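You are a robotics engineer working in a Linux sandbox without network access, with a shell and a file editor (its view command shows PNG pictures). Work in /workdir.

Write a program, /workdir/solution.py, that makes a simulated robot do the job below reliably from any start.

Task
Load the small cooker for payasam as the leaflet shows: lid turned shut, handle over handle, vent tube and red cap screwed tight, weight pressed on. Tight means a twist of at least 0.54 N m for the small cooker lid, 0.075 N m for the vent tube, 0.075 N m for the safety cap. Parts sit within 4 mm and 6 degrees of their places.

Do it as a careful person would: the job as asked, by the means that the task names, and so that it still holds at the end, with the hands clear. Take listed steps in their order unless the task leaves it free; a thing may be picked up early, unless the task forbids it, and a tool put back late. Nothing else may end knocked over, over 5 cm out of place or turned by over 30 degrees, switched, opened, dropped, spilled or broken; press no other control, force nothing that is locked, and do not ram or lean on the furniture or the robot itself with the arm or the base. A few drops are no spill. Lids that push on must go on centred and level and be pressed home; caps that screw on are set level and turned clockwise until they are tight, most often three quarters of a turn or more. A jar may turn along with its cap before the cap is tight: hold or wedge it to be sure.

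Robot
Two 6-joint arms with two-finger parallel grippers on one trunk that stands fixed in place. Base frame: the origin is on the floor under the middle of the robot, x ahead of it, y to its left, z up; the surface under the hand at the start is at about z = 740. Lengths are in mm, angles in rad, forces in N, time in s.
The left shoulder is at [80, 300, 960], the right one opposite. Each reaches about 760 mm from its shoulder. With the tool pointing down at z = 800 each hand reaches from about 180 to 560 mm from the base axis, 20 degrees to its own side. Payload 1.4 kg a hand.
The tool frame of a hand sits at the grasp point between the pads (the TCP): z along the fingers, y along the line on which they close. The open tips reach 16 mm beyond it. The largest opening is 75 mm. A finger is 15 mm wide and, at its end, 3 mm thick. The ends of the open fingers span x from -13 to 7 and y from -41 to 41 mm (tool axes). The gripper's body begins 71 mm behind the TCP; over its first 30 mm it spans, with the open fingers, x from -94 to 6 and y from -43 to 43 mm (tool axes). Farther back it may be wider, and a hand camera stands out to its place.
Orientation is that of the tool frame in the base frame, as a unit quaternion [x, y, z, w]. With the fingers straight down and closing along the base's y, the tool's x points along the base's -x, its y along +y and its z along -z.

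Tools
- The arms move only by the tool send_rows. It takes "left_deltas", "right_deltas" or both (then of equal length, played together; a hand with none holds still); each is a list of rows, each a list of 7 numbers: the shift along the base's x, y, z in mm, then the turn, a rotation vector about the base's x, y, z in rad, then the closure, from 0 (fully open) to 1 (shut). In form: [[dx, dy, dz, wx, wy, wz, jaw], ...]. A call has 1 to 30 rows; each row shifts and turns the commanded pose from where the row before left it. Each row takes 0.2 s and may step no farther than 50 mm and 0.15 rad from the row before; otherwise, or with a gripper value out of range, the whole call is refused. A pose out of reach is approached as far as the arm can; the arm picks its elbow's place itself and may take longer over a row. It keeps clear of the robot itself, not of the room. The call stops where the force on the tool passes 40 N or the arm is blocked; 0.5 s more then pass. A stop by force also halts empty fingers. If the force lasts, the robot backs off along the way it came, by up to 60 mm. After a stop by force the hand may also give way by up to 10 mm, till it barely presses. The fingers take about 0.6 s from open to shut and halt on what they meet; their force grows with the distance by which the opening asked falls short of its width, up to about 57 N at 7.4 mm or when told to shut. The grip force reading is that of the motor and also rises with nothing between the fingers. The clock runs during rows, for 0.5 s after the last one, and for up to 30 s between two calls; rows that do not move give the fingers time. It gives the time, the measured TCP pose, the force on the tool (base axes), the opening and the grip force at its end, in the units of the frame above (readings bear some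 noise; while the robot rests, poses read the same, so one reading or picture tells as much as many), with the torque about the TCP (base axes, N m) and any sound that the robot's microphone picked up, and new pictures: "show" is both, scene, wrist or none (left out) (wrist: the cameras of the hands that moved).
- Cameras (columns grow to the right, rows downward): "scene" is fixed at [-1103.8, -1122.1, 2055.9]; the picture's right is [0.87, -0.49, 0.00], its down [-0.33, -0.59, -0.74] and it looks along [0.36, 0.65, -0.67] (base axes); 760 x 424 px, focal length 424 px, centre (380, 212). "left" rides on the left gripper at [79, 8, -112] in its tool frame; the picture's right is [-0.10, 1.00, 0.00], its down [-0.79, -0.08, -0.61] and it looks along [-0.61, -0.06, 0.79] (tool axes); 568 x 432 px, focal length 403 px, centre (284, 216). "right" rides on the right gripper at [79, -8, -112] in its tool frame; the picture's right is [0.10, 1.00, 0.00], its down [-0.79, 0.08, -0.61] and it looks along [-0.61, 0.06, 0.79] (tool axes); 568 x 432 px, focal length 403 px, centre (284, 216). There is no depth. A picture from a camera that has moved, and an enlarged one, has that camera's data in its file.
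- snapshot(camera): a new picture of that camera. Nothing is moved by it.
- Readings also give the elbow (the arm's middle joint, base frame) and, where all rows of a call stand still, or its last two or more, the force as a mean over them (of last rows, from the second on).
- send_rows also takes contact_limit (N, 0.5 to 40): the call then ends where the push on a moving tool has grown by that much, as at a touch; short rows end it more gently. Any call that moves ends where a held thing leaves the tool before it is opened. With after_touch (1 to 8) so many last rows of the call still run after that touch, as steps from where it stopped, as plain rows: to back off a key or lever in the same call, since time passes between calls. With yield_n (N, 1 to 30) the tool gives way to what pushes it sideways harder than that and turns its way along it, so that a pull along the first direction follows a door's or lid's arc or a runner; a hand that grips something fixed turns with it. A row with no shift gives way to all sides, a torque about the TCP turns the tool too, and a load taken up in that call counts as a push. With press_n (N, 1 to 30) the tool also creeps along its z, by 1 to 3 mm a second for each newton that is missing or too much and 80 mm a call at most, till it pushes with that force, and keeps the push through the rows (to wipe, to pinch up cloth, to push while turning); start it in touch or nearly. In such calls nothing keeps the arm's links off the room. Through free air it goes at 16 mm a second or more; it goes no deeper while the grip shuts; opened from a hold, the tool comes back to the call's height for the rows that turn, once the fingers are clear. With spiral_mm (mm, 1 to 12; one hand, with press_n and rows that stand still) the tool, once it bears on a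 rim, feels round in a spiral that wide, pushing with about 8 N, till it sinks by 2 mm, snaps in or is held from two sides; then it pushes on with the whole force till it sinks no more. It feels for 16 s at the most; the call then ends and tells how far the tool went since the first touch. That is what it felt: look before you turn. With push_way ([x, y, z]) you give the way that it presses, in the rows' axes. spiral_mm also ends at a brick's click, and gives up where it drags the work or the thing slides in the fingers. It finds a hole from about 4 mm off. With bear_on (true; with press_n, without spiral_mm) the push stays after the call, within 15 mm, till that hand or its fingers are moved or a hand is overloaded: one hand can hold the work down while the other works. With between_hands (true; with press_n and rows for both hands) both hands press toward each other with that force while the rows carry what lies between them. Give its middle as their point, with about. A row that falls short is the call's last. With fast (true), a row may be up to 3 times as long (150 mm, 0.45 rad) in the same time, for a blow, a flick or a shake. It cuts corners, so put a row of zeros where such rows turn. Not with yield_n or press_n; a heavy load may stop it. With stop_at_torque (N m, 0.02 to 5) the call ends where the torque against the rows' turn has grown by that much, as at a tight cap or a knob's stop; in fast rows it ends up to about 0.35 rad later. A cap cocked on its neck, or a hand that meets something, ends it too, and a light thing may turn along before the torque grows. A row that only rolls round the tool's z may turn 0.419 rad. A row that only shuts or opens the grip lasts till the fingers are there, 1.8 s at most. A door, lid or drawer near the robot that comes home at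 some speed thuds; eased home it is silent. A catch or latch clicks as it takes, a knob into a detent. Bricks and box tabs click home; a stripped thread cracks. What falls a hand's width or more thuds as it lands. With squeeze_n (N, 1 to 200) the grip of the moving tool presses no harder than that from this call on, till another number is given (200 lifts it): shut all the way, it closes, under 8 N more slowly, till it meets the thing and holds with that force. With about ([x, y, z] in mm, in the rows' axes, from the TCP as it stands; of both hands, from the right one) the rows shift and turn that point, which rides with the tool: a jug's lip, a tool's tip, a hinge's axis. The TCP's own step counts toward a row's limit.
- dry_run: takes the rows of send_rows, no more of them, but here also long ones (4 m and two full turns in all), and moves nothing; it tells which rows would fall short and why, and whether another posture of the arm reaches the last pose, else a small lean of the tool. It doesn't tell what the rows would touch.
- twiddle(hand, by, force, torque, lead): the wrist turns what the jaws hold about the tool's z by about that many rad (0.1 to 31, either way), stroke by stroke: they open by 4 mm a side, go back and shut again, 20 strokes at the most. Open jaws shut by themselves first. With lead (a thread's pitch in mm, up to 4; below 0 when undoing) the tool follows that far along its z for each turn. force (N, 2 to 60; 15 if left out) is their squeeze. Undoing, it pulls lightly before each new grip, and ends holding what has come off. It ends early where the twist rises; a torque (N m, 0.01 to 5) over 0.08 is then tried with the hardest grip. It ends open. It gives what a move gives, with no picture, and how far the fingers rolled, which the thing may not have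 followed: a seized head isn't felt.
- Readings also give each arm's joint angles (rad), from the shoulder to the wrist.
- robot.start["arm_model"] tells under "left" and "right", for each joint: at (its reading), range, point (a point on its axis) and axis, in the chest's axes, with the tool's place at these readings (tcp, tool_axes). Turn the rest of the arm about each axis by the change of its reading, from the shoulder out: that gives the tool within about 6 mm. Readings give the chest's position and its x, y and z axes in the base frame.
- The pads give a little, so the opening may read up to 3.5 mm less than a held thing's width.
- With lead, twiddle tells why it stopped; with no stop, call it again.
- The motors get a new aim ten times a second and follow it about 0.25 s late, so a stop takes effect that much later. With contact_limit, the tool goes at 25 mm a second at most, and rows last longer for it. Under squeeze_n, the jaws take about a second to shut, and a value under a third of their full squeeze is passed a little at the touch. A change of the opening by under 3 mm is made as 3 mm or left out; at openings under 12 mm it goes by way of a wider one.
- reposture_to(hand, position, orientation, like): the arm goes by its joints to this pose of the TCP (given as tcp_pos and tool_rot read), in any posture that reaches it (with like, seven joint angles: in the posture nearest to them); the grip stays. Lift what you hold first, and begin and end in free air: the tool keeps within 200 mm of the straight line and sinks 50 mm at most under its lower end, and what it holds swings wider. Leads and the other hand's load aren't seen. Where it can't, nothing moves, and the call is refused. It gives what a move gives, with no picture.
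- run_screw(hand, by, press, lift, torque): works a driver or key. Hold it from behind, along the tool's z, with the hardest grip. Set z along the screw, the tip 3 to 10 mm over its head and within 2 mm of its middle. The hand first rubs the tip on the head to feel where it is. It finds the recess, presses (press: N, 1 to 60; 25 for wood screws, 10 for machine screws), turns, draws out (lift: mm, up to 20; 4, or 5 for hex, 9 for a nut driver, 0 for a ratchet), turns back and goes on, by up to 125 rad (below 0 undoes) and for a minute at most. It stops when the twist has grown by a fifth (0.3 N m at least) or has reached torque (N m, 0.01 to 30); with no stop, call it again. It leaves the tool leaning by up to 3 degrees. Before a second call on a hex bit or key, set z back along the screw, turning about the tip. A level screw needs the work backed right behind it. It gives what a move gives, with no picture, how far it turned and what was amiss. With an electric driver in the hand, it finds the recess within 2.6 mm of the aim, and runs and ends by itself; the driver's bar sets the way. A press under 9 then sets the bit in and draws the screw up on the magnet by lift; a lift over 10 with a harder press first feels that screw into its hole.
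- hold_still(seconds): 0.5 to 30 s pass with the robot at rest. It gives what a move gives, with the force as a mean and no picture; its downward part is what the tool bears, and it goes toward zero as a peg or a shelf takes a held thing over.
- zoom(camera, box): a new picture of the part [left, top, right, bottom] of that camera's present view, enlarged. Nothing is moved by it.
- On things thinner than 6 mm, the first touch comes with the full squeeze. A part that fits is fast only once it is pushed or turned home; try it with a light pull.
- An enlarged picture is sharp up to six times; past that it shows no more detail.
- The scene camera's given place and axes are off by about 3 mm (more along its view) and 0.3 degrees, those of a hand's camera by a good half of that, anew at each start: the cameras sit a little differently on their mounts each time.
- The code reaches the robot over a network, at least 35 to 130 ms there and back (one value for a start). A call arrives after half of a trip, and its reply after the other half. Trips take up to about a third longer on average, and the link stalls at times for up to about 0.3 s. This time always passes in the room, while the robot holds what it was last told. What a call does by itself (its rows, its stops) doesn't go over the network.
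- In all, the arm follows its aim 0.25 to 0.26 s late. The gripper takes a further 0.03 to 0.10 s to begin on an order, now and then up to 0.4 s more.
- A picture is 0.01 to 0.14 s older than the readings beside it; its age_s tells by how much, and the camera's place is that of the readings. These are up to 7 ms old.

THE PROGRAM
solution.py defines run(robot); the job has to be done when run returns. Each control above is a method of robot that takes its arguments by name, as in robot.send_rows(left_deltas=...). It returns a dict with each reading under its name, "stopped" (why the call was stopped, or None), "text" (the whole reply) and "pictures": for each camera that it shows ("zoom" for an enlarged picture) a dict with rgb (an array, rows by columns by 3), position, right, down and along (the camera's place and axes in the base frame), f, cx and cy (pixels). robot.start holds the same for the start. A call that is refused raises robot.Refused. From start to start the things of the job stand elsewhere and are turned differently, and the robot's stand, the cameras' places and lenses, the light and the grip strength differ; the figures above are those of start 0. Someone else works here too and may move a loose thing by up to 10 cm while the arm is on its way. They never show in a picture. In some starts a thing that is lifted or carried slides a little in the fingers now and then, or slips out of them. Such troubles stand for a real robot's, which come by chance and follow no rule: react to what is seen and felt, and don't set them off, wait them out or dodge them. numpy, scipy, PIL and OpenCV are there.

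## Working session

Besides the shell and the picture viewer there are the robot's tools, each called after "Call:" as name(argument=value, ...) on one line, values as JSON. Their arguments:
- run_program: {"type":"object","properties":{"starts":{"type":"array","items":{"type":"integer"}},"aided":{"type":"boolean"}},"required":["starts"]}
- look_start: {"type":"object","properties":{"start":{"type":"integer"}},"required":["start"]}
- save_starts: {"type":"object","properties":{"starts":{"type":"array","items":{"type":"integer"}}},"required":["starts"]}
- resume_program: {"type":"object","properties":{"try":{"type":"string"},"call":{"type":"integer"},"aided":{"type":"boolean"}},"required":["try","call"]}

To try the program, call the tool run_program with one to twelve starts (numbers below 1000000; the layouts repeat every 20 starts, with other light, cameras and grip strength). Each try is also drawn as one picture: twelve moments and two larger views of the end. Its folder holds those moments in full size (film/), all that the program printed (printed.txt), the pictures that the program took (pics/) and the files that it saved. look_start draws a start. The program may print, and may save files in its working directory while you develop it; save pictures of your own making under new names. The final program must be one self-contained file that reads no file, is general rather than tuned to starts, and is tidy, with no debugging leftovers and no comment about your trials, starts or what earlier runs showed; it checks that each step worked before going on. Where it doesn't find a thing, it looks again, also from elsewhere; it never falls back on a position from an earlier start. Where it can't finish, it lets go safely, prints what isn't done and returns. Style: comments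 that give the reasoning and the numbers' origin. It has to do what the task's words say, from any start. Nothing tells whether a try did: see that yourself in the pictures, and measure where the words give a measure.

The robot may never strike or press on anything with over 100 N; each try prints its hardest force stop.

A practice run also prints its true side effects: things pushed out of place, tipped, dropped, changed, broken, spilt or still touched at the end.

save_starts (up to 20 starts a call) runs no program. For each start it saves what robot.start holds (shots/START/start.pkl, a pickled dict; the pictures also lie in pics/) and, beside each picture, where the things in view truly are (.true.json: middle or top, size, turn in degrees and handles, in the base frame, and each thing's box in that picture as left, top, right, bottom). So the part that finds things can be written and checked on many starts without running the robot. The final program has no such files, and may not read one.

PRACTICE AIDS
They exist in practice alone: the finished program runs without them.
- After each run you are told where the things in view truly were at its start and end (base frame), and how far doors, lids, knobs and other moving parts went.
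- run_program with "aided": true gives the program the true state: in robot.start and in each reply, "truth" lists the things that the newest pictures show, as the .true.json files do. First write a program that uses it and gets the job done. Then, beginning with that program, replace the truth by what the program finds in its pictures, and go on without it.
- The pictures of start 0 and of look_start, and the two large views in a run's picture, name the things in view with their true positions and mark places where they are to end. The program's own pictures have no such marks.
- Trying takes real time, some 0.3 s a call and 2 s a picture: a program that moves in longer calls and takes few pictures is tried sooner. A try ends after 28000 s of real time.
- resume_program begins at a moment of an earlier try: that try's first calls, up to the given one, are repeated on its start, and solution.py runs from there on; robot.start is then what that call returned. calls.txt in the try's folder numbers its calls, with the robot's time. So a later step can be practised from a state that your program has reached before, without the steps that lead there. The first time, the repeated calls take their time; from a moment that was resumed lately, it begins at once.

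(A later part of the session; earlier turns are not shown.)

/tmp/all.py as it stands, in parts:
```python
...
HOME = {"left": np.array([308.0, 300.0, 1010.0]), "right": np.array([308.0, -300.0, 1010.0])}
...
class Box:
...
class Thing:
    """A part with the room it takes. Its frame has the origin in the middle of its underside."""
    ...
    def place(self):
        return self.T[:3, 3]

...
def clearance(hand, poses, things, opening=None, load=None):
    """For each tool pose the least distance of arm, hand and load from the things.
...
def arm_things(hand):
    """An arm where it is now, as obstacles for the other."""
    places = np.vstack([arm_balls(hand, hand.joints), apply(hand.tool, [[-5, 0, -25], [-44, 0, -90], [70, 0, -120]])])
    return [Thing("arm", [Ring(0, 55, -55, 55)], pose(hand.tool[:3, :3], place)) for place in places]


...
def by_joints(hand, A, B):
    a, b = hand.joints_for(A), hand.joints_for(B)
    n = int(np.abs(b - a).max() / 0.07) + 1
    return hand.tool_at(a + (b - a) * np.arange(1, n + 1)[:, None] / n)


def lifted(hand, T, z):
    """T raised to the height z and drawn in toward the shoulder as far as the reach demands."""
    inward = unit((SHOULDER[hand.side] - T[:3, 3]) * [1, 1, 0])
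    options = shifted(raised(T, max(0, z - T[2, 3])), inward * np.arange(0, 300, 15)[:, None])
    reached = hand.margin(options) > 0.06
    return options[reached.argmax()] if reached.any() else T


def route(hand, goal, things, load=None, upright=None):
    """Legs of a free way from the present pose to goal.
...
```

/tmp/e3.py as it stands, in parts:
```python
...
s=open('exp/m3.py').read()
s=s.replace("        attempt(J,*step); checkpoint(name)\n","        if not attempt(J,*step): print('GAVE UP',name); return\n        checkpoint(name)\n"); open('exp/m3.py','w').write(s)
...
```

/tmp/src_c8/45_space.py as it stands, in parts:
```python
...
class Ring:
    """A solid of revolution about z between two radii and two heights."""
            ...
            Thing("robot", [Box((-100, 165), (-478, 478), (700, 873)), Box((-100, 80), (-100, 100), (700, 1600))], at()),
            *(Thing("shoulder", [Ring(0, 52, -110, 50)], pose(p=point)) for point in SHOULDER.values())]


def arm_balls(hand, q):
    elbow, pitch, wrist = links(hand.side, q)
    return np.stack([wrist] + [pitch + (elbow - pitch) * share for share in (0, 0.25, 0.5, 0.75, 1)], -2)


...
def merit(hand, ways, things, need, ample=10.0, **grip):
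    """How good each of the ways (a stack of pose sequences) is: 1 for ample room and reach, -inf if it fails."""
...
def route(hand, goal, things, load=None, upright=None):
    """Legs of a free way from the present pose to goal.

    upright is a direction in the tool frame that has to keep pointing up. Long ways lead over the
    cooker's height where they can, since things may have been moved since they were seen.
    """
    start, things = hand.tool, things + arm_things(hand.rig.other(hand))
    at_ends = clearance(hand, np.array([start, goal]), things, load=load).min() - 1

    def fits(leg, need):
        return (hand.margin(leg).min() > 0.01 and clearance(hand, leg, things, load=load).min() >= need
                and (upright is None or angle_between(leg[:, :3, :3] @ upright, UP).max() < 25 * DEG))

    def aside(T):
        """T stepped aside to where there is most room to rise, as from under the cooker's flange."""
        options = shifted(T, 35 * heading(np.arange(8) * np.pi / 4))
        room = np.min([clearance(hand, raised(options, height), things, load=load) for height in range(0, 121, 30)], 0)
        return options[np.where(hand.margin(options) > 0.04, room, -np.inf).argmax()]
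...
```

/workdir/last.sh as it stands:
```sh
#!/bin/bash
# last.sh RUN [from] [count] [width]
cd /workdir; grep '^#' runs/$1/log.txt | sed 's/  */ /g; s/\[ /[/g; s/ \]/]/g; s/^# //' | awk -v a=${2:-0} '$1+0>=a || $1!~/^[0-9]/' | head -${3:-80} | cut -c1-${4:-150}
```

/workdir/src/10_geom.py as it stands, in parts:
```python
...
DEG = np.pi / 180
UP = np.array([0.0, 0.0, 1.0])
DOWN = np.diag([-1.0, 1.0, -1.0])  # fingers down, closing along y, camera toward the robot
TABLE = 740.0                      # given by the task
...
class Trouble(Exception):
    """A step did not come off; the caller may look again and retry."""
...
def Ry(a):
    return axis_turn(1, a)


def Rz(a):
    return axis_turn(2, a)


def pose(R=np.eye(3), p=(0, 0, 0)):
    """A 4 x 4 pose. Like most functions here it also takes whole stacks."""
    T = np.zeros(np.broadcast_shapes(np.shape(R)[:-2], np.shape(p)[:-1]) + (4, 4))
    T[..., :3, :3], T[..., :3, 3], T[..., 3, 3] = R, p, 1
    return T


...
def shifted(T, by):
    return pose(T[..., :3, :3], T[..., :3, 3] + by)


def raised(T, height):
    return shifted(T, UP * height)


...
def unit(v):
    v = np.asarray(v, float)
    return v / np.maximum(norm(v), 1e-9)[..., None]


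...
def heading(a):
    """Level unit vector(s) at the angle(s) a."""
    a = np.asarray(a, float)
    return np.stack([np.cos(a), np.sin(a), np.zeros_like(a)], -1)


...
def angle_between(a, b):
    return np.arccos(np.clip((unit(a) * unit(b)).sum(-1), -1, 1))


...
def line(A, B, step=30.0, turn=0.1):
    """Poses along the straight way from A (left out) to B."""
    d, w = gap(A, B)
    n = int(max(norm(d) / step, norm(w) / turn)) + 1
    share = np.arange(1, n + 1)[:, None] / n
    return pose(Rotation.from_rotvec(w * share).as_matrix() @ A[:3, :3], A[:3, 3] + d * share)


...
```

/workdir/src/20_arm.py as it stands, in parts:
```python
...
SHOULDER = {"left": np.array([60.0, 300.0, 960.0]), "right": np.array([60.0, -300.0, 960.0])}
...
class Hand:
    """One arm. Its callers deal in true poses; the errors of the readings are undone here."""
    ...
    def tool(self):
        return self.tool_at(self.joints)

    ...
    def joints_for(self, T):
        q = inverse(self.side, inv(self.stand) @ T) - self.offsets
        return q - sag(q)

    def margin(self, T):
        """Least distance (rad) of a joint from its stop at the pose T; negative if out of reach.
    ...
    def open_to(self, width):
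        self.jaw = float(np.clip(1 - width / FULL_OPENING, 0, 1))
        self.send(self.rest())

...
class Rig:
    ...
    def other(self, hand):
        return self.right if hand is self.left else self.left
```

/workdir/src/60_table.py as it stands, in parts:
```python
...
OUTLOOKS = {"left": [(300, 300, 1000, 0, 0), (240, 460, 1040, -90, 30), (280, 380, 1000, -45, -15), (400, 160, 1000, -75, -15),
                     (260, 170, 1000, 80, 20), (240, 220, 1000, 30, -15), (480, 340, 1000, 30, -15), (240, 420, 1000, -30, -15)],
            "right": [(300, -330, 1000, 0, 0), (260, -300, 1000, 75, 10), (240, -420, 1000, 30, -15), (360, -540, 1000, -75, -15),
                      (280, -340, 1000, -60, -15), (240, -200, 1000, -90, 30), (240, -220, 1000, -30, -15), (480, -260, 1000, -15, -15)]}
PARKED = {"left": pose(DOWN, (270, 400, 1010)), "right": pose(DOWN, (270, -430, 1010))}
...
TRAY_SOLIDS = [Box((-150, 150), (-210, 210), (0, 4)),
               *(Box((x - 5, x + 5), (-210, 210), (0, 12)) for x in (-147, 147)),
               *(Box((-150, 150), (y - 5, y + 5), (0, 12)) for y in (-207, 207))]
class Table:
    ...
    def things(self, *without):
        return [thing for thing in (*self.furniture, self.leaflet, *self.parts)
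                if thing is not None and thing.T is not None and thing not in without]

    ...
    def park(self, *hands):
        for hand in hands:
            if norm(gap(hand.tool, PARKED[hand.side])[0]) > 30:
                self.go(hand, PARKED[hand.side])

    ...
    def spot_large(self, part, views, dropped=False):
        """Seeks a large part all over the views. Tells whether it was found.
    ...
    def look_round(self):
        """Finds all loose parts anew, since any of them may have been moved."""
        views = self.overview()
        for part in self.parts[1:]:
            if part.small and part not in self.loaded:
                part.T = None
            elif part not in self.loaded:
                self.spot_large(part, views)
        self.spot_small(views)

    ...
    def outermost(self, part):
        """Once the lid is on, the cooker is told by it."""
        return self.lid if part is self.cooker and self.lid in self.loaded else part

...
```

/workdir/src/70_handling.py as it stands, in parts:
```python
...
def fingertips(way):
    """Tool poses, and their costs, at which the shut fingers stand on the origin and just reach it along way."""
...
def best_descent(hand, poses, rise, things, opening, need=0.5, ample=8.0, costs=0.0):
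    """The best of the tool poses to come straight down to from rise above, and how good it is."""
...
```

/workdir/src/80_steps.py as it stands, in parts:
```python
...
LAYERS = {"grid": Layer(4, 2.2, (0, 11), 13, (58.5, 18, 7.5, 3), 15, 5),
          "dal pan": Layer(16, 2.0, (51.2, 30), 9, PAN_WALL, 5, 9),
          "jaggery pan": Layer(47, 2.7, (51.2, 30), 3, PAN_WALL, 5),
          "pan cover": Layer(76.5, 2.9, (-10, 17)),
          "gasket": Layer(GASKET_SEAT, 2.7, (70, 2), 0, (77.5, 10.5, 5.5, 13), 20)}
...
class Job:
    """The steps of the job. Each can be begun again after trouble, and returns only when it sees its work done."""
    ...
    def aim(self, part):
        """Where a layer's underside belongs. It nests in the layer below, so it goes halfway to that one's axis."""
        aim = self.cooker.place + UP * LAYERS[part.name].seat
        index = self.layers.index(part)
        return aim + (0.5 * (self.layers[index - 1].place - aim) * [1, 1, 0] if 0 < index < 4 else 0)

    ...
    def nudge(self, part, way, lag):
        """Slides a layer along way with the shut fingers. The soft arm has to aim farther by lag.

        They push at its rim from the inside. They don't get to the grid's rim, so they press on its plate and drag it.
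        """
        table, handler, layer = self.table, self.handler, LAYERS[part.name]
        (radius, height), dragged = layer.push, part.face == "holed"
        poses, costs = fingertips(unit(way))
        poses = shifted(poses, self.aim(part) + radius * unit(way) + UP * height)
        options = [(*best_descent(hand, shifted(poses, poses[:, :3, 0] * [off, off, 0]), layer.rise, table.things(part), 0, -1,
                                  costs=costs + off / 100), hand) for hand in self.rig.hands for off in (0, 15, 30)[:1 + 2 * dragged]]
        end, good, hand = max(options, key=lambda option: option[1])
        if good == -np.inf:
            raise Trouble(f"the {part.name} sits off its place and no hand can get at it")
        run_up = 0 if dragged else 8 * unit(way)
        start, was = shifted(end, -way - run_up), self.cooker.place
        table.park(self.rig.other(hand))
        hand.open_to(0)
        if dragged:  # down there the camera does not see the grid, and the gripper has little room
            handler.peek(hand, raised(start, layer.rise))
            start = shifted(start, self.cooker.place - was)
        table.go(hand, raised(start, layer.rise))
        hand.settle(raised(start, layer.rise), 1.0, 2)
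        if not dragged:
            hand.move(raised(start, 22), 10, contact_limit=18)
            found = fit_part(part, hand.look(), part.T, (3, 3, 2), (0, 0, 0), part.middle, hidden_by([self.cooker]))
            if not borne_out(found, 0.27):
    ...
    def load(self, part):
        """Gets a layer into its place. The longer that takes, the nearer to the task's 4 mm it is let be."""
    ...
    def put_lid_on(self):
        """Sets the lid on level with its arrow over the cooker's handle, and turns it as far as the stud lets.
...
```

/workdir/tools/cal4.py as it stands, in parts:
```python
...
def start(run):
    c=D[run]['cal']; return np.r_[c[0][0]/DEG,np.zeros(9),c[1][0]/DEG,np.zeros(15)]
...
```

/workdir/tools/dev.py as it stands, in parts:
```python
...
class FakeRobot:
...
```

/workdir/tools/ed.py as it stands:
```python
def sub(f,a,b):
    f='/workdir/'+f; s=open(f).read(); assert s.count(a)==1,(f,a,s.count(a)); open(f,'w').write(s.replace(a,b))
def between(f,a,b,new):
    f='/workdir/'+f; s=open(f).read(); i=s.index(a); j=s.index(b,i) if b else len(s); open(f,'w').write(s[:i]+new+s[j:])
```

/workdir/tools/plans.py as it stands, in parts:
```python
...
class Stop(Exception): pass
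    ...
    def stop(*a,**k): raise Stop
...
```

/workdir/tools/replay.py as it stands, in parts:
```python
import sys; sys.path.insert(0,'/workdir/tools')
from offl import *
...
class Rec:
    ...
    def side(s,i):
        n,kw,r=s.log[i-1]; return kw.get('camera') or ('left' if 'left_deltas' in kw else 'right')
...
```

```bash
cd /workdir; cat src/20_arm.py
```

```text
# ---------------------------------------------------------------- the arms

# Link lengths and joint ranges as robot.start["arm_model"] gives them. The six angles are
# counted alike for both arms: yaw, shoulder, elbow, wrist pitch, wrist swing, roll.
SHOULDER = {"left": np.array([60.0, 300.0, 960.0]), "right": np.array([60.0, -300.0, 960.0])}
UPPER_ARM, FOREARM, WRIST, ELBOW_ZERO = 264.0, 252.3, 73.9, 0.240
WRIST_IN_TOOL = np.array([-44.0, 0.0, -166.4])
Q_MIN = np.array([-2.58, -1.535, 0.035, -1.535, -1.535, -2.059])
Q_MAX = np.array([2.58, 2.059, 3.054, 1.535, 1.535, 2.059])
FULL_OPENING = 75.0


def links(side, q):
    """Places of the elbow, the wrist's pitch joint and the wrist's centre."""
    yaw, shoulder, elbow, wrist = np.moveaxis(q[..., :4, None], -2, 0)
    out = heading(yaw[..., 0])
    points = [SHOULDER[side] + 20 * out]
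    for length, lean in (UPPER_ARM, shoulder), (FOREARM, shoulder + elbow - ELBOW_ZERO), (WRIST, shoulder + elbow + wrist):
        points.append(points[-1] + length * (np.sin(lean) * out + np.cos(lean) * UP))
    return points[1:]


def forward(side, q):
    """Tool pose at the joint angles q."""
    R = Rz(q[..., 0]) @ Ry(q[..., 1:4].sum(-1) - np.pi) @ Rx(q[..., 4]) @ Rz(q[..., 5]) @ DOWN
    return pose(R, links(side, q)[2] - R @ WRIST_IN_TOOL)


def inverse(side, T):
    """Joint angles for a tool pose. Beyond the reach the elbow angle comes out negative."""
    wrist = T[..., :3, :3] @ WRIST_IN_TOOL + T[..., :3, 3] - SHOULDER[side]
    yaw = bearing(wrist)
    M = Rz(-yaw) @ T[..., :3, :3]
    side_swing = np.arcsin(np.clip(M[..., 1, 2], -1, 1))
    pitch = np.arctan2(-M[..., 0, 2], -M[..., 2, 2])
    roll = bearing((Rx(-side_swing) @ Ry(-pitch) @ M @ DOWN)[..., 0])
    out = norm(wrist[..., :2]) + WRIST * np.sin(pitch) - 20
    up = wrist[..., 2] + WRIST * np.cos(pitch)
    cosine = (out ** 2 + up ** 2 - UPPER_ARM ** 2 - FOREARM ** 2) / (2 * UPPER_ARM * FOREARM)
    bend = np.arccos(np.clip(cosine, -1, 1))
    shoulder = np.arctan2(out, up) - np.arctan2(FOREARM * np.sin(bend), UPPER_ARM + FOREARM * np.cos(bend))
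    elbow = bend + ELBOW_ZERO
    return np.stack([yaw, shoulder, np.where(cosine < 0.99, elbow, -cosine),
                     pitch + np.pi - shoulder - elbow, side_swing, roll], -1)


def sag(q):
    """How far shoulder and wrist give under the arm's own weight (fitted to camera poses)."""
    give, pitch = np.zeros_like(q), np.sin(q[..., 1:4].sum(-1))
    reach = UPPER_ARM * np.sin(q[..., 1]) + FOREARM * np.sin(q[..., 1] + q[..., 2] - ELBOW_ZERO) + WRIST * pitch
    give[..., 1], give[..., 3], give[..., 4] = 0.67 * reach / 400, 0.84 * pitch, -0.76 * np.sin(q[..., 4])
    return give * DEG


def camera_mount(side):
    """The hand camera's nominal pose in the tool frame (from the task's figures)."""
    s = 1 if side == "left" else -1
    u, _, v = np.linalg.svd([[-0.097 * s, -0.7872, -0.609], [0.9953, -0.077 * s, -0.0595 * s],
                             [0, -0.6118, 0.791]])
    return pose(u @ v, [79, 8 * s, -112.3])


class Hand:
    """One arm. Its callers deal in true poses; the errors of the readings are undone here."""

    def __init__(self, rig, side):
        self.rig, self.side = rig, side
        self.offsets = np.zeros(6)   # true joint angles less those read
        self.stand = np.eye(4)       # how the whole arm is tilted and shifted against its readings
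        self.drift = 0.0             # the share of that in height which was found after the calibration
        self.mount = camera_mount(side)
        self.jaw = 0.0
        self.whole = None            # the newest picture that is not enlarged

    def read(self, name):
        return np.array(self.rig.reply[f"{self.side}_{name}"], float)

    @property
    def width(self):
        return float(self.read("gripper_width"))

    @property
    def force(self):
        return self.read("contact_force")

    @property
    def read_pose(self):
        return pose(Rotation.from_quat(self.read("tool_rot")).as_matrix(), self.read("tcp_pos"))

    @property
    def joints(self):
        return inverse(self.side, self.read_pose)

    @property
    def tool(self):
        return self.tool_at(self.joints)

    def tool_at(self, q):
        return self.stand @ forward(self.side, q + self.offsets + sag(q))

    def correct_height(self, error):
        """Takes note that the tool is that much lower than reckoned. In all that is never over 7 mm."""
        change = np.clip(self.drift - error, -7, 7) - self.drift
        self.drift, self.stand = self.drift + change, raised(self.stand, change)

    def joints_for(self, T):
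        q = inverse(self.side, inv(self.stand) @ T) - self.offsets
        return q - sag(q)

    def margin(self, T):
        """Least distance (rad) of a joint from its stop at the pose T; negative if out of reach.

        A nearly straight elbow is as bad as a stop, so 125 mm of reach in hand count as one radian.
        """
        q = self.joints_for(T)
        in_hand = (UPPER_ARM + FOREARM) * (1 - np.cos((q[..., 2] - ELBOW_ZERO) / 2))
        return np.minimum(np.minimum(q - Q_MIN, Q_MAX - q).min(-1), in_hand / 125)

    def rows(self, path):
        """Rows that lead from the present readings through the true poses of path.

        They add to the robot's last aim, so each call makes up for what friction left over from the one before.
        """
        rows, last = [], self.read_pose
        for q in map(self.joints_for, path):
            if q[2] < 0:
                raise Trouble(f"the {self.side} hand would have to go beyond its reach")
            for step in line(last, forward(self.side, q), 48.0, 0.145):
                rows.append([*np.concatenate(gap(last, step)).tolist(), self.jaw])
                last = step
        return rows

    def send(self, rows, **options):
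        """Plays rows; gives the reason why they were cut short, or None."""
        for k in range(0, len(rows), 30):
            reply = self.rig.call("send_rows", **{self.side + "_deltas": rows[k:k + 30]}, **options)
            if reply["stopped"] or "out of reach" in reply["text"]:
                return reply["stopped"] or "out of reach"
        return None

    def rest(self, rows=1):
        return [[0.0] * 6 + [self.jaw]] * rows

    def follow(self, path, **options):
        return self.send(self.rows(path), **options)

    def move(self, T, step=30.0, **options):
        """A straight move. A last row at rest lets the lagging arm arrive before it is read."""
        return self.follow([*line(self.tool, T, step), T], **options)

    def settle(self, T, within=0.6, tries=3):
        """Friction leaves the arm a millimetre or two off its aim: nudge it until it reads right."""
        for _ in range(tries):
            d, w = gap(self.tool, T)
            if norm(d) < within and norm(w) < within * DEG:
                break
            self.move(T)
        return norm(gap(self.tool, T)[0])

    def sink(self, depth):
        """Lowers the aim by depth, whatever is in the way, and gives how far the tool has followed."""
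        before, count = self.tool[2, 3], int(abs(depth) / 2) + 1
        self.send([[0, 0, -depth / count, 0, 0, 0, self.jaw]] * count + self.rest())
        return before - self.tool[2, 3]

    def slide(self, way, **options):
        """Shifts the aim by a short way. Correcting that by the readings would wind the soft arm up, and it would overshoot."""
        self.send(self.rest(3) + [[*(way / 6).tolist(), 0, 0, 0, self.jaw]] * 6 + self.rest(2), **options)

    def open_to(self, width):
        self.jaw = float(np.clip(1 - width / FULL_OPENING, 0, 1))
        self.send(self.rest())

    def grip(self, force=200):
        self.jaw = 1.0
        self.send(self.rest(3), squeeze_n=force)
        return self.width

    def look(self):
        """A picture after a row at rest, so that the arm has stopped creeping and the readings go with it."""
        self.send(self.rest(), show="wrist")
        self.whole = self.rig.reply["pictures"][self.side]
        return View(self, self.whole)

    def zoom(self, centre, radius):
        """An enlarged view of a ball in space; six times is as far as the detail goes."""
        local = apply(inv(self.tool @ self.mount), centre)
        whole = self.whole
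        rows, columns = whole["rgb"].shape[:2]
        half = np.clip(whole["f"] * radius / local[2], rows / 12, rows / 2) * np.array([columns / rows, 1])
        middle = np.clip(whole["f"] * local[:2] / local[2] + [whole["cx"], whole["cy"]], half, [columns, rows] - half)
        box = [int(round(v)) for v in (*(middle - half), *(middle + half))]
        return View(self, self.rig.robot.zoom(camera=self.side, box=box)["pictures"]["zoom"])


class Rig:
    """The robot with its newest readings."""

    def __init__(self, robot):
        self.robot, self.reply = robot, robot.start
        self.left, self.right = Hand(self, "left"), Hand(self, "right")
        self.hands = (self.left, self.right)

    def call(self, control, **arguments):
        self.reply = getattr(self.robot, control)(**arguments)
        return self.reply

    def other(self, hand):
        return self.right if hand is self.left else self.left
```

```bash
cd /workdir; cat >> tools/replay.py <<'E'
def job_at(run,cp,i):
    "a Job with the state of a checkpoint and the readings of call i"
    R=Rec(run); J=Job(FakeRobot(R.start)); t=J.table; s=pickle.loads(R.extra['cp'][cp][1]); j=i-1
    while 'left_tcp_pos' not in R.log[j][2]: j-=1
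    J.rig.reply=R.log[j][2]
    for h,c in zip(J.rig.hands,s['cal']): h.offsets,h.stand,h.mount,h.drift,h.jaw=c; h.whole=R.start['pictures'][h.side]
    for p,T in zip(t.parts,s['T']): p.T=T
    t.loaded=[p for n in s['loaded'] for p in t.parts if p.name==n]; t.trays=s['trays']; t.top=s['top']
    t.furniture=[Thing("tray", TRAY_SOLIDS, pose(Rz(yaw), (x, y, TABLE))) for x, y, yaw in t.trays]
    if s['leaflet']: t.leaflet=Thing('leaflet',[Box(*np.array(s['leaflet'][:2]).T)],s['leaflet'][2])
    return R,J
E
cat > /tmp/a.py <<'E'
import sys; sys.path.insert(0,'/workdir/tools')
from replay import *
import traceback
R,J=job_at('050_start69','gasket',377)
t=J.table
for p in t.parts: print(p.name,None if p.T is None else p.place.round())
print(t.leaflet.T[:3,3],t.leaflet.yaw/DEG,t.leaflet.solids[0].low,t.leaflet.solids[0].high)
def go(hand,goal,without=(),load=None,upright=None):
    print('go',hand.side,hand.tool[:3,3].round(),goal[:3,3].round(),goal[:3,2],hand.joints_for(goal),hand.margin(goal))
    th=t.things(*without)+arm_things(J.rig.other(hand))
    for x in th: 
        c=clearance(hand,np.array([hand.tool,goal]),[x],load=load)
        if c.min()<29: print('  ',x.name,c)
    route(hand,goal,t.things(*without),load,upright); raise SystemExit
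t.go=go; Hand.open_to=lambda s,w:None; J.load=lambda p:None
try: J.put_lid_on()
except Trouble: traceback.print_exc(limit=-4)
E
python3 /tmp/a.py
```

```text
cooker [ 338. -140.  740.]
grid [ 337. -140.  744.]
dal pan [ 338. -138.  756.]
jaggery pan [ 338. -139.  787.]
pan cover [ 337. -140.  817.]
gasket [ 337. -141.  856.]
lid [462. 261. 744.]
vent tube [ 665. -439.  750.]
red cap None
weight None
[646.  92. 740.] 2.5261169116195457 [   0.   -458.14    0.  ] [ 60.     4.76 330.  ]
go left [452. 246. 916.] [385. -52. 951.] [ 0.05 -0.57 -0.82] [-0.7   0.59  1.23  0.96 -0.43 -0.69] 0.4945182294661507
```

```bash
cd /workdir; sed -i 's/^try: J.put_lid_on()/try: t.park(J.rig.left)/' /tmp/a.py; cat >> /tmp/a.py <<'E'
h=J.rig.left; print(h.joints,h.margin(h.tool),h.tool)
for z in (915,960,1010):
    up=lifted(h,h.tool,z); print(z,up[:3,3],h.margin(up))
for leg in (line(h.tool,PARKED['left'],25.,.08),by_joints(h,h.tool,PARKED['left'])):
    print(h.margin(leg)); print(clearance(h,leg,t.things()))
E
python3 /tmp/a.py | tail -32;  sed -n '/^def table_and_leaflet/,/^def /p' src/55_finding.py
```

```text
cooker [ 338. -140.  740.]
grid [ 337. -140.  744.]
dal pan [ 338. -138.  756.]
jaggery pan [ 338. -139.  787.]
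pan cover [ 337. -140.  817.]
gasket [ 337. -141.  856.]
lid [462. 261. 744.]
vent tube [ 665. -439.  750.]
red cap None
weight None
[646.  92. 740.] 2.5261169116195457 [   0.   -458.14    0.  ] [ 60.     4.76 330.  ]
go left [452. 246. 916.] [ 270.  400. 1010.] [ 0.  0. -1.] [ 0.34  0.11  1.59  1.56  0.   -0.37] -0.020733601299188997
[ 0.12  0.59  1.44  1.25 -0.39  1.5 ] 0.2852958421795748 [[  0.07  -1.     0.03 452.08]
 [ -0.92  -0.08  -0.38 246.03]
 [  0.38   0.    -0.93 915.9 ]
 [  0.     0.     0.     1.  ]]
915 [452.08 246.03 915.9 ] 0.2852958421795748
960 [452.08 246.03 960.  ] 0.12141913288054829
1010 [452.08 246.03 915.9 ] 0.2852958421795748
[ 0.25  0.21  0.18  0.14  0.12  0.09  0.07  0.05  0.03  0.02  0.   -0.01 -0.01 -0.02 -0.02 -0.03 -0.03 -0.03 -0.03 -0.02 -0.02 -0.02]
[30. 30. 30. 30. 30. 30. 30. 30. 30. 30. 30. 30. 30. 30. 30. 30. 30. 30. 30. 30. 30. 30.]
[ 0.27  0.26  0.25  0.24  0.23  0.22  0.21  0.19  0.18  0.17  0.16  0.15  0.14  0.13  0.12  0.1   0.09  0.08  0.07  0.06  0.05  0.04  0.02  0.01  0.   -0.01 -0.02]
[30. 30. 30. 30. 30. 30. 30. 30. 30. 30. 30. 30. 30. 30. 30. 30. 30. 30. 30. 30. 30. 30. 30. 30. 30. 30. 30.]
def table_and_leaflet(views, known, trays):
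    """The table top's outline, and the leaflet as an obstacle (None where none is seen)."""
    coloured, grey, _, _ = colour_map(views, TABLE, known)
    # Furniture beside the table may be coloured, too: no more than 40 mm beyond the trays' ends is trusted.
    wood = (coloured > 0.6) & (np.abs(MAP[..., 1] - trays[:, 1].mean()) < np.ptp(trays[:, 1]) / 2 + TRAY_HALF[1] + 40)
    top = hull_of(largest(cv2.morphologyEx(wood.astype(np.uint8), cv2.MORPH_OPEN, np.ones((5, 5)))))
    paper = largest(cv2.morphologyEx(((grey > 0.6) & (inside(top, MAP) > 10)).astype(np.uint8), cv2.MORPH_OPEN, np.ones((9, 9))))
    if len(paper) * CELL ** 2 < 5000:
        return top, None
    # Its foot is the longest side that faces the robot; it leans back from there by 36 degrees.
    hull = cv2.approxPolyDP(hull_of(paper).astype(np.float32), 4, True)[:, 0].astype(float)
    sides = np.roll(hull, -1, 0) - hull
    k = sides[:, 1].argmin()
    T = pose(Rz(bearing(sides[k]) + np.pi / 2), [*hull[k], TABLE])
    across = apply(inv(T), paper)[:, 1]
    return top, Thing("leaflet", [Box((0, 60), (across.min(), across.max()), (0, 330))], T @ pose(Ry(36 * DEG)))


def specks(red, views, known, top, leaflet):Traceback (most recent call last):
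  File "/tmp/a.py", line 16, in <module>
    try: t.park(J.rig.left)
         ~~~~~~^^^^^^^^^^^^
  File "/workdir/src/60_table.py", line 66, in park
    self.go(hand, PARKED[hand.side])
    ~~~~~~~^^^^^^^^^^^^^^^^^^^^^^^^^
  File "/tmp/a.py", line 14, in go
    route(hand,goal,t.things(*without),load,upright); raise SystemExit
    ~~~~~^^^^^^^^^^^^^^^^^^^^^^^^^^^^^^^^^^^^^^^^^^^
  File "/workdir/src/45_space.py", line 188, in route
    raise Trouble(f"no free way for the {hand.side} hand")
dev.Trouble: no free way for the left hand
```

View /workdir/shots/9/pics/000_scene.png

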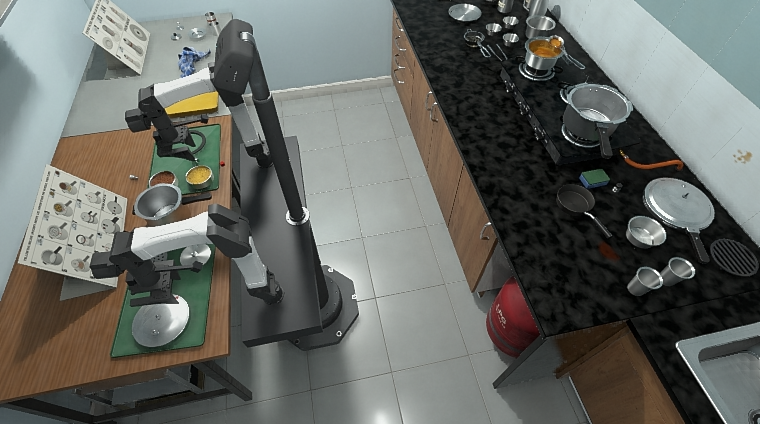

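```bash
cd /workdir; grep -n "HOME\|PARKED" src/*.py | cut -c1-170; cat > /tmp/a.py <<'E'
import sys; sys.path.insert(0,'/workdir/tools')
from replay import *
R,J=job_at('050_start69','gasket',377)
print([h.offsets/DEG for h in J.rig.hands])
for h in J.rig.hands:
    h.offsets=np.zeros(6); h.stand=np.eye(4)
    s=1 if h.side=='left' else -1
    for tilt in (0,-10,-15,-20):
        for p in ((270,400 if s>0 else -430,1010),(290,400 if s>0 else -430,1010),HOME[h.side]):
            T=pose(Ry(tilt*DEG)@DOWN,p); print(h.side,tilt,p,h.joints_for(T),round(h.margin(T),2))
    print([round(float(h.margin(pose(Rz(a * DEG) @ Ry(t * DEG) @ DOWN, p))),2) for *p,a,t in OUTLOOKS[h.side]])
import glob
for f in sorted(glob.glob('runs/050*/log.pkl')):
    ex=pickle.load(open(f,'rb'))[2]; print([(c[0]/DEG).round(1) for c in ex['cal']])
E
python3 /tmp/a.py
```

```text
src/40_calib.py:6:HOME = {"left": np.array([308.0, 300.0, 1010.0]), "right": np.array([308.0, -300.0, 1010.0])}
src/40_calib.py:82:    homes = [inverse(hand.side, pose(DOWN, HOME[hand.side])) for hand in rig.hands]
src/40_calib.py:89:            hand.stand = shifted(tilt, HOME[hand.side] - place + 2.5 * own[8:11])
src/45_space.py:177:        yield from ([lifted(hand, start, z), pose(DOWN, HOME[hand.side]), lifted(hand, goal, z)] for z in (915, 1010, 0))
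src/60_table.py:11:PARKED = {"left": pose(DOWN, (270, 400, 1010)), "right": pose(DOWN, (270, -430, 1010))}
src/60_table.py:65:            if norm(gap(hand.tool, PARKED[hand.side])[0]) > 30:
src/60_table.py:66:                self.go(hand, PARKED[hand.side])
src/60_table.py:109:            hand.follow(by_joints(hand, hand.tool, PARKED[hand.side]))
[array([ 0.01, -0.66, -0.14, -5.5 ,  0.17,  1.36]), array([-0.06, -0.78,  0.22,  1.8 ,  0.78,  3.94])]
left 0 (270, 400, 1010) [ 0.38  0.    1.7   1.44  0.   -0.38] 0.1
left 0 (290, 400, 1010) [ 0.35  0.07  1.62  1.44  0.   -0.35] 0.1
left 0 [ 308.  300. 1010.] [0.   0.07 1.62 1.44 0.   0.  ] 0.1
left -10 (270, 400, 1010) [ 0.42 -0.14  1.82  1.3  -0.07 -0.41] 0.24
left -10 (290, 400, 1010) [ 0.39 -0.08  1.76  1.29 -0.07 -0.38] 0.24
left -10 [ 308.  300. 1010.] [ 0.   -0.09  1.77  1.28  0.    0.  ] 0.26
left -15 (270, 400, 1010) [ 0.45 -0.22  1.88  1.23 -0.11 -0.43] 0.3
left -15 (290, 400, 1010) [ 0.41 -0.15  1.82  1.22 -0.1  -0.4 ] 0.32
left -15 [ 308.  300. 1010.] [ 0.   -0.17  1.84  1.2   0.    0.  ] 0.34
left -20 (270, 400, 1010) [ 0.48 -0.29  1.94  1.17 -0.16 -0.45] 0.37
left -20 (290, 400, 1010) [ 0.44 -0.22  1.89  1.14 -0.15 -0.41] 0.39
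left -20 [ 308.  300. 1010.] [ 0.   -0.25  1.91  1.11  0.    0.  ] 0.42
[0.14, 0.21, 0.22, 0.23, 0.21, 0.22, 0.21, 0.21]
right 0 (270, -430, 1010) [-0.47  0.05  1.65  1.44  0.    0.47] 0.1
right 0 (290, -430, 1010) [-0.44  0.12  1.57  1.44  0.    0.44] 0.09
right 0 [ 308. -300. 1010.] [0.   0.07 1.62 1.44 0.   0.  ] 0.1
right -10 (270, -430, 1010) [-0.53 -0.09  1.77  1.3   0.09  0.52] 0.23
right -10 (290, -430, 1010) [-0.49 -0.03  1.71  1.3   0.08  0.48] 0.24
right -10 [ 308. -300. 1010.] [ 0.   -0.09  1.77  1.28  0.    0.  ] 0.26
right -15 (270, -430, 1010) [-0.56 -0.16  1.83  1.24  0.14  0.54] 0.3
right -15 (290, -430, 1010) [-0.52 -0.1   1.78  1.22  0.13  0.5 ] 0.31
right -15 [ 308. -300. 1010.] [ 0.   -0.17  1.84  1.2   0.    0.  ] 0.34
right -20 (270, -430, 1010) [-0.59 -0.23  1.89  1.17  0.19  0.56] 0.37
right -20 (290, -430, 1010) [-0.54 -0.16  1.84  1.15  0.18  0.52] 0.39
right -20 [ 308. -300. 1010.] [ 0.   -0.25  1.91  1.11  0.    0.  ] 0.42
[0.14, 0.08, 0.21, 0.26, 0.27, 0.19, 0.22, 0.22]
[array([-0.3, -0.8,  0.1,  1. ,  0.2,  3.5]), array([ 0.4, -1. , -0.1,  1.6, -2.3, -0.2])]
[array([ 0.1, -0.6, -0. ,  4.8, -0.1,  0.5]), array([-0.2, -0.3, -0.2, -2.6,  2.9,  0.2])]
[array([ 0. , -0.7, -0.1, -5.5,  0.2,  1.4]), array([-0.1, -0.8,  0.2,  1.8,  0.8,  3.9])]
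[array([-0.1, -0.7,  0.4,  0.7, -0.7,  1.7]), array([ 0.1, -0.9,  0.1,  5.1, -1.3,  3.7])]
[array([-0. , -0.2,  0.2, -1.3, -0. , -2.1]), array([-0.1, -0.3, -0. ,  0.3,  0.3, -1.3])]
[array([ 0. , -0.4, -0. ,  4. ,  1.2,  1.4]), array([ 0. , -0.8,  0.1, -1. , -0.8,  0.9])]
[array([ 0. , -0.6,  0.6, -0.8, -1. , -0.8]), array([ 0.2, -0.8,  0.1,  2.5, -1.9,  4.1])]
[array([-0.2, -0.5,  0.4,  0.2,  1.8,  1.6]), array([ 0.1, -0.5, -0.2, -0.6, -0.4,  2.1])]
```

```bash
cd /workdir; cat > /tmp/e.py <<'E'
import sys; sys.path.insert(0,'/workdir/tools')
from ed import *
sub('src/60_table.py','''PARKED = {"left": pose(DOWN, (270, 400, 1010)), "right": pose(DOWN, (270, -430, 1010))}\n''','')
sub('src/45_space.py','''def arm_balls(hand, q):''','''def arm_balls(hand, q):''')
sub('src/45_space.py','''            *(Thing("shoulder", [Ring(0, 52, -110, 50)], pose(p=point)) for point in SHOULDER.values())]
''','''            *(Thing("shoulder", [Ring(0, 52, -110, 50)], pose(p=point)) for point in SHOULDER.values())]
# Where a hand waits. Pointing straight down at this height, its wrist would be at its stop.
PARKED = {side: pose(Ry(-15 * DEG) @ DOWN, (300, y, 1010)) for side, y in (("left", 400), ("right", -430))}
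''')
sub('src/45_space.py','pose(DOWN, HOME[hand.side]), lifted','PARKED[hand.side], lifted')
sub('src/45_space.py','''load=load).min() - 1
''','''load=load).min() - 1
    in_hand = min(0.01, hand.margin(start) - 0.01)
''')
sub('src/45_space.py','hand.margin(leg).min() > 0.01 and','hand.margin(leg).min() > in_hand and')
sub('src/60_table.py','''        for part in self.parts[1:]:
            if part.small and part not in self.loaded:''','''        self.spot_large(self.outermost(self.cooker), views)
        for part in self.parts[1:]:
            if part.small and part not in self.loaded:''')
sub('src/60_table.py','"""Finds all loose parts anew,','"""Finds the cooker and all loose parts anew,')
between('src/80_steps.py','''        poses, costs = fingertips(unit(way))''','''        table.park(self.rig.other(hand))
        hand.open_to(0)''','''        poses, costs = fingertips(unit(way))
        poses = shifted(poses, self.aim(part) + radius * unit(way) + UP * height)
        run_up, things, options = 0 if dragged else 8 * unit(way), table.things(part), []
        for hand in self.rig.hands:
            for off in (0, 15, 30) if dragged else (0,):
                ends = shifted(poses, poses[:, :3, 0] * [off, off, 0])
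                cost = costs + off / 100 - merit(hand, ends[:, None], things, -1, 8, opening=0)
                options.append((*best_descent(hand, shifted(ends, -way - run_up), layer.rise, things, 0, -1, costs=cost), hand))
        (start, good, hand), was = max(options, key=lambda option: option[1]), self.cooker.place
        if good == -np.inf:
            raise Trouble(f"the {part.name} sits off its place and no hand can get at it")
''')
E
python3 /tmp/e.py; cat tools/ed.py; sed -n '/def nudge/,/def load/p' src/80_steps.py | head -32
```

```text
def sub(f,a,b):
    f='/workdir/'+f; s=open(f).read(); assert s.count(a)==1,(f,a,s.count(a)); open(f,'w').write(s.replace(a,b))
def between(f,a,b,new):
    f='/workdir/'+f; s=open(f).read(); i=s.index(a); j=s.index(b,i) if b else len(s); open(f,'w').write(s[:i]+new+s[j:])
    def nudge(self, part, way, lag):
        """Slides a layer along way with the shut fingers. The soft arm has to aim farther by lag.

        They push at its rim from the inside. They don't get to the grid's rim, so they press on its plate and drag it.
        """
        table, handler, layer = self.table, self.handler, LAYERS[part.name]
        (radius, height), dragged = layer.push, part.face == "holed"
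        poses, costs = fingertips(unit(way))
        poses = shifted(poses, self.aim(part) + radius * unit(way) + UP * height)
        run_up, things, options = 0 if dragged else 8 * unit(way), table.things(part), []
        for hand in self.rig.hands:
            for off in (0, 15, 30) if dragged else (0,):
                ends = shifted(poses, poses[:, :3, 0] * [off, off, 0])
                cost = costs + off / 100 - merit(hand, ends[:, None], things, -1, 8, opening=0)
                options.append((*best_descent(hand, shifted(ends, -way - run_up), layer.rise, things, 0, -1, costs=cost), hand))
        (start, good, hand), was = max(options, key=lambda option: option[1]), self.cooker.place
        if good == -np.inf:
            raise Trouble(f"the {part.name} sits off its place and no hand can get at it")
        table.park(self.rig.other(hand))
        hand.open_to(0)
        if dragged:  # down there the camera does not see the grid, and the gripper has little room
            handler.peek(hand, raised(start, layer.rise))
            start = shifted(start, self.cooker.place - was)
        table.go(hand, raised(start, layer.rise))
        hand.settle(raised(start, layer.rise), 1.0, 2)
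        if not dragged:
            hand.move(raised(start, 22), 10, contact_limit=18)
            found = fit_part(part, hand.look(), part.T, (3, 3, 2), (0, 0, 0), part.middle, hidden_by([self.cooker]))
            if not borne_out(found, 0.27):
                raise Trouble(f"the {part.name} is not where it was")
            start = shifted(start, (found.place - part.place) * [1, 1, 0])
        if lower(hand, start) > 6:
```

```bash
cd /workdir; cat > /tmp/a.py <<'E'
import sys; sys.path.insert(0,'/workdir/tools')
from replay import *
class Stop(Exception): pass
for run in ('050_start69','050_start81'):
  R,J=job_at(run,'grid',150); t=J.table; print(J.cooker.place)
  Hand.open_to=lambda s,w:None; t.park=lambda *h:None
  for part in J.layers[:2]:
    out=[]; t0=time.time()
    for a in range(0,360,45):
        way=4*heading(a*DEG); part.T=pose(p=J.aim(part)-way)
        def go(hand,goal,*a,**k):
            s=raised(goal,-LAYERS[part.name].rise); e=shifted(s,way*(1 if part.face=='holed' else 3))
            out.append(f'{hand.side[0]}{clearance(hand,np.array([s,e]),t.things(part),0).round()} t{angle_between(s[:3,2],-UP)/DEG:.0f}'); raise Stop
        t.go=go; J.handler.peek=go
        try: J.nudge(part,way,1.5)
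        except Stop: pass
        except Trouble: out.append('X')
    part.T=pose(p=J.aim(part))
    print(part.name,*out,round(time.time()-t0))
E
python3 /tmp/a.py; for r in 81 84 65 71 72; do echo == $r; grep -E "^# [0-9]+ TROUBLE" runs/050_start$r/log.txt | cut -c1-110; done
```

```text
[ 344.64 -139.05  740.  ]
grid r[10.  7.] t10 r[10.  7.] t10 r[10.  7.] t10 r[10.  7.] t10 r[4. 7.] t10 r[4. 7.] t10 r[4. 7.] t10 r[8. 7.] t10 21
dal pan r[17.  9.] t13 r[13. 10.] t19 r[16.  9.] t13 r[11. 12.] t0 r[12. 16.] t0 r[11. 12.] t0 r[11. 12.] t0 r[11. 12.] t0 6
[ 371.97 -139.99  740.  ]
grid r[10.  7.] t10 r[10.  7.] t10 r[10.  7.] t10 r[8. 5.] t10 r[4. 7.] t10 r[4. 7.] t10 r[8. 5.] t10 r[8. 7.] t10 20
dal pan r[17.  9.] t13 r[17.  9.] t13 r[11. 12.] t0 r[11. 12.] t0 r[12. 16.] t0 r[11. 12.] t0 r[11. 12.] t0 r[11. 12.] t0 5
== 81
# 165 TROUBLE the cooker is not where it was
# 301 TROUBLE the pan cover is not where it was
# 418 TROUBLE the left hand would have to go beyond its reach
== 84
# 201 TROUBLE the cooker is not where it was
# 231 TROUBLE the cooker is not where it was
== 65
# 219 TROUBLE the pan cover slipped out of the fingers
# 344 TROUBLE the left hand was stopped on its way (out of reach)
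== 71
# 180 TROUBLE the cooker is not where it was
== 72
# 198 TROUBLE the dal pan is not where it was
# 367 TROUBLE the lid is not where it was
# 456 TROUBLE the vent tube is not where it was
```

```bash
cd /workdir; for x in "81 163" "81 296" "84 197" "84 228" "71 177" "69 55"; do set -- $x; echo "== $1"; ./last.sh 050_start$1 $2 40 130 | awk '{print} /TROUBLE/{getline; print; exit}'; done
```

```text
== 81
163 fit regard dal pan r s0.79 n121 d[5.35 -0.02 1.73] tilt1.0 err[4.04 1.72 -0.33]
165 fit regard dal pan r s0.84 n127 d[-0.03 0.09 0.08] tilt7.6 err[5.11 -1.69 -1.17]
165 fit fit_large body r s0.48 n21 d[-1.36 0.58 -1.34] tilt0.0 
165 TROUBLE the cooker is not where it was
170 lower 1.2 [-2. 0.3 -1.6]
== 81
296 fit fit_large body l s0.95 n137 d[1.19 -3.83 -0.78] tilt0.0 
296 fit fit_large body l s0.98 n141 d[1.18 -3.82 -0.81] tilt0.3 
296 plan pan cover right 3.00 pick[446. 4. 773.] z[0. -0. -1.] place[371. -143. 846.] z[0. 0. -1.] w19.0
301 fit fit_large body r s0.12 n14 d[-5.45 2.36 -0.93] tilt0.0 
301 fit fit_large body r s0.24 n29 d[-10.05 7.61 22.46] tilt9.3 
301 TROUBLE the pan cover is not where it was
304 fit fit_large cooker r s0.65 n151 d[-0.15 0.59 0.32] tilt0.0 err[3.64 -1.39 0.32]
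== 84
197 grip 2.8 [-0.8 -0.2 0.]
199 fit regard jaggery pan r s0.91 n134 d[8.11 -0.06 0.11] tilt1.2 err[4.59 -0.19 0.34]
201 fit regard jaggery pan r s0.79 n117 d[-0.13 -0.29 -0.02] tilt1.5 err[3.76 0.99 -0.76]
201 fit fit_large body r s0.50 n22 d[-0.67 -0.17 -0.05] tilt0.0 
201 TROUBLE the cooker is not where it was
206 lower 0.9 [-1.2 -0.2 -0.4]
== 84
229 fit regard jaggery pan r s0.90 n133 d[7.17 0.55 -0.29] tilt0.4 err[4.37 1.04 0.8]
231 fit regard jaggery pan r s0.79 n117 d[0.01 -0.07 -0.26] tilt3.0 err[4.58 0.59 -0.87]
231 fit fit_large body r s0.49 n22 d[-0.33 -0.39 -0.19] tilt0.0 
231 TROUBLE the cooker is not where it was
236 lower 0.5 [1.6 0.5 3.1]
== 71
178 fit regard jaggery pan r s0.91 n134 d[7.82 -0.02 0.04] tilt1.2 err[5.39 -0.93 0.8]
180 fit regard jaggery pan r s0.68 n102 d[2.26 -1.01 -3.37] tilt5.6 err[4.82 -1.28 -0.15]
180 fit fit_large body r s0.49 n24 d[1.77 -0.59 -1.89] tilt0.0 
180 TROUBLE the cooker is not where it was
185 lower 2.4 [-1.2 1.5 4.7]
== 69
55 fit fit_large cooker r s0.74 n206 d[-0.02 1.27 -1.07] tilt0.0 err[1.45 1.34 -1.07]
55 plan cooker right 3.00 pick[333. -184. 843.] z[-0. -0. -1.] place[230. -44. 843.] z[0. 0. -1.] w30.0
58 fit fit_large cooker r s0.10 n10 d[1.75 0.94 -0.14] tilt0.0 err[-63.8 2.28 -0.14]
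58 TROUBLE the cooker is not where it was
61 fit fit_large cooker r s0.11 n23 d[5.09 -9.45 -2.03] tilt0.0 err[-60.47 -8.11 -2.03]
```

```bash
cd /workdir; for x in "81 400" "65 325" "72 192" "72 362" "72 450"; do set -- $x; echo "== $1"; ./last.sh 050_start$1 $2 40 130 | awk '{print} /TROUBLE/{getline; print; exit}' | tail -7; done
```

```text
== 81
406 grip 6.8 [-2. -0.6 4.1]
408 fit regard lid l s0.62 n104 d[1.16 0. 0.39] tilt1.3 err[4.42 0.39 1.73]
408 fit regard lid l s0.63 n107 d[1.25 -0.07 0.41] tilt1.4 err[4.52 0.32 1.74]
408 fit regard lid l s0.19 n37 d[-13.66 2.34 16.64] tilt25.2 err[-10.4 2.72 17.98]
415 lower 3.3 [1.6 -0.2 7.5]
418 TROUBLE the left hand would have to go beyond its reach
424 fit on_cooker lid r s0.59 n151 d[-1.06 -1.03 -1.91] tilt0.2 err[2.47 -1.36 -1.91]
== 65
340 fit see_handles <lambda> l s0.73 n40 d[0.03 0.09 -0.57] tilt0.0 
340 see_handles lid151.6 apart12.8 TRUE[0.25 0.3 112.] y151 t0 TRUE[335.73 -88.57 740.] y138 t0
343 fit on_cooker lid l s0.72 n185 d[-4.59 -1.25 -0.6] tilt0.2 err[-0.82 1.08 -0.6]
343 see_lid True apart11.4 TRUE[0.25 0.3 112.] y151 t0 TRUE[335.73 -88.57 740.] y138 t0
343 plan handles right -1.21 pick[244. -23. 843.] z[0. 0. -1.] place[244. -23. 843.] z[-0.12 -0.17 -0.98] w30
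344 TROUBLE the left hand was stopped on its way (out of reach)
348 fit on_cooker lid r s0.70 n182 d[1.14 -4.97 0.8] tilt0.4 err[0.32 -3.89 0.8]
== 72
194 fit fit_large body l s0.93 n90 d[-1.75 -0.39 1.53] tilt0.0 
194 fit fit_large body l s0.97 n93 d[-0.99 1.28 2.36] tilt1.3 
198 fit fit_large body l s0.00 n0 d[0. 0. 0.] tilt0.0 
198 fit fit_large body l s0.00 n0 d[0. 0. 0.] tilt0.0 
198 TROUBLE the dal pan is not where it was
205 fit fit_large cooker r s0.78 n181 d[0.29 -0.55 0.] tilt0.0 err[1.59 0.24 0.]
== 72
362 fit fit_large body l s0.59 n223 d[-2.02 -0.59 2.53] tilt0.0 
365 fit fit_large lid l s0.58 n108 d[1.47 0.01 1.1] tilt0.0 err[2.27 -1.99 1.1]
365 fit fit_large lid l s0.66 n125 d[1.3 -0.01 1.24] tilt0.4 err[2.1 -2. 1.24]
367 fit fit_large lid l s0.56 n110 d[-0.31 0.03 1.31] tilt0.0 err[1.95 -1.96 1.31]
367 fit fit_large lid l s0.63 n123 d[-0.28 0.15 1.31] tilt0.4 err[1.98 -1.84 1.31]
367 TROUBLE the lid is not where it was
371 fit fit_large lid l s0.71 n146 d[-1.79 0.19 0.21] tilt0.0 err[0.48 -1.8 0.21]
== 72
452 plan vent tube right 1.70 pick[420. -380. 764.] z[-0.11 0.6 -0.79] place[412. -380. 762.] z[0.71 0. -0.7] w20
452 plan vent tube right 1.36 pick[418. -378. 766.] z[-0.29 0.25 -0.92] place[414. -380. 764.] z[0.74 0. -0.68] w20
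452 plan vent tube right 1.37 pick[462. -286. 766.] z[-0.01 -0. -1.] place[424. -374. 766.] z[0. 0. -1.] w20
456 fit measure vent tube r s0.12 n27 d[6.26 -8.41 -0.3] tilt90.8 err[5.18 -2.3 -0.4]
456 fit measure vent tube r s0.19 n39 d[0.42 -0.34 2.37] tilt91.2 err[1.71 1.27 2.17]
456 TROUBLE the vent tube is not where it was
460 fit fit_large lid l s0.64 n148 d[-1.15 -0.93 -0.41] tilt0.0 err[-0.46 -0.68 -0.41]
```

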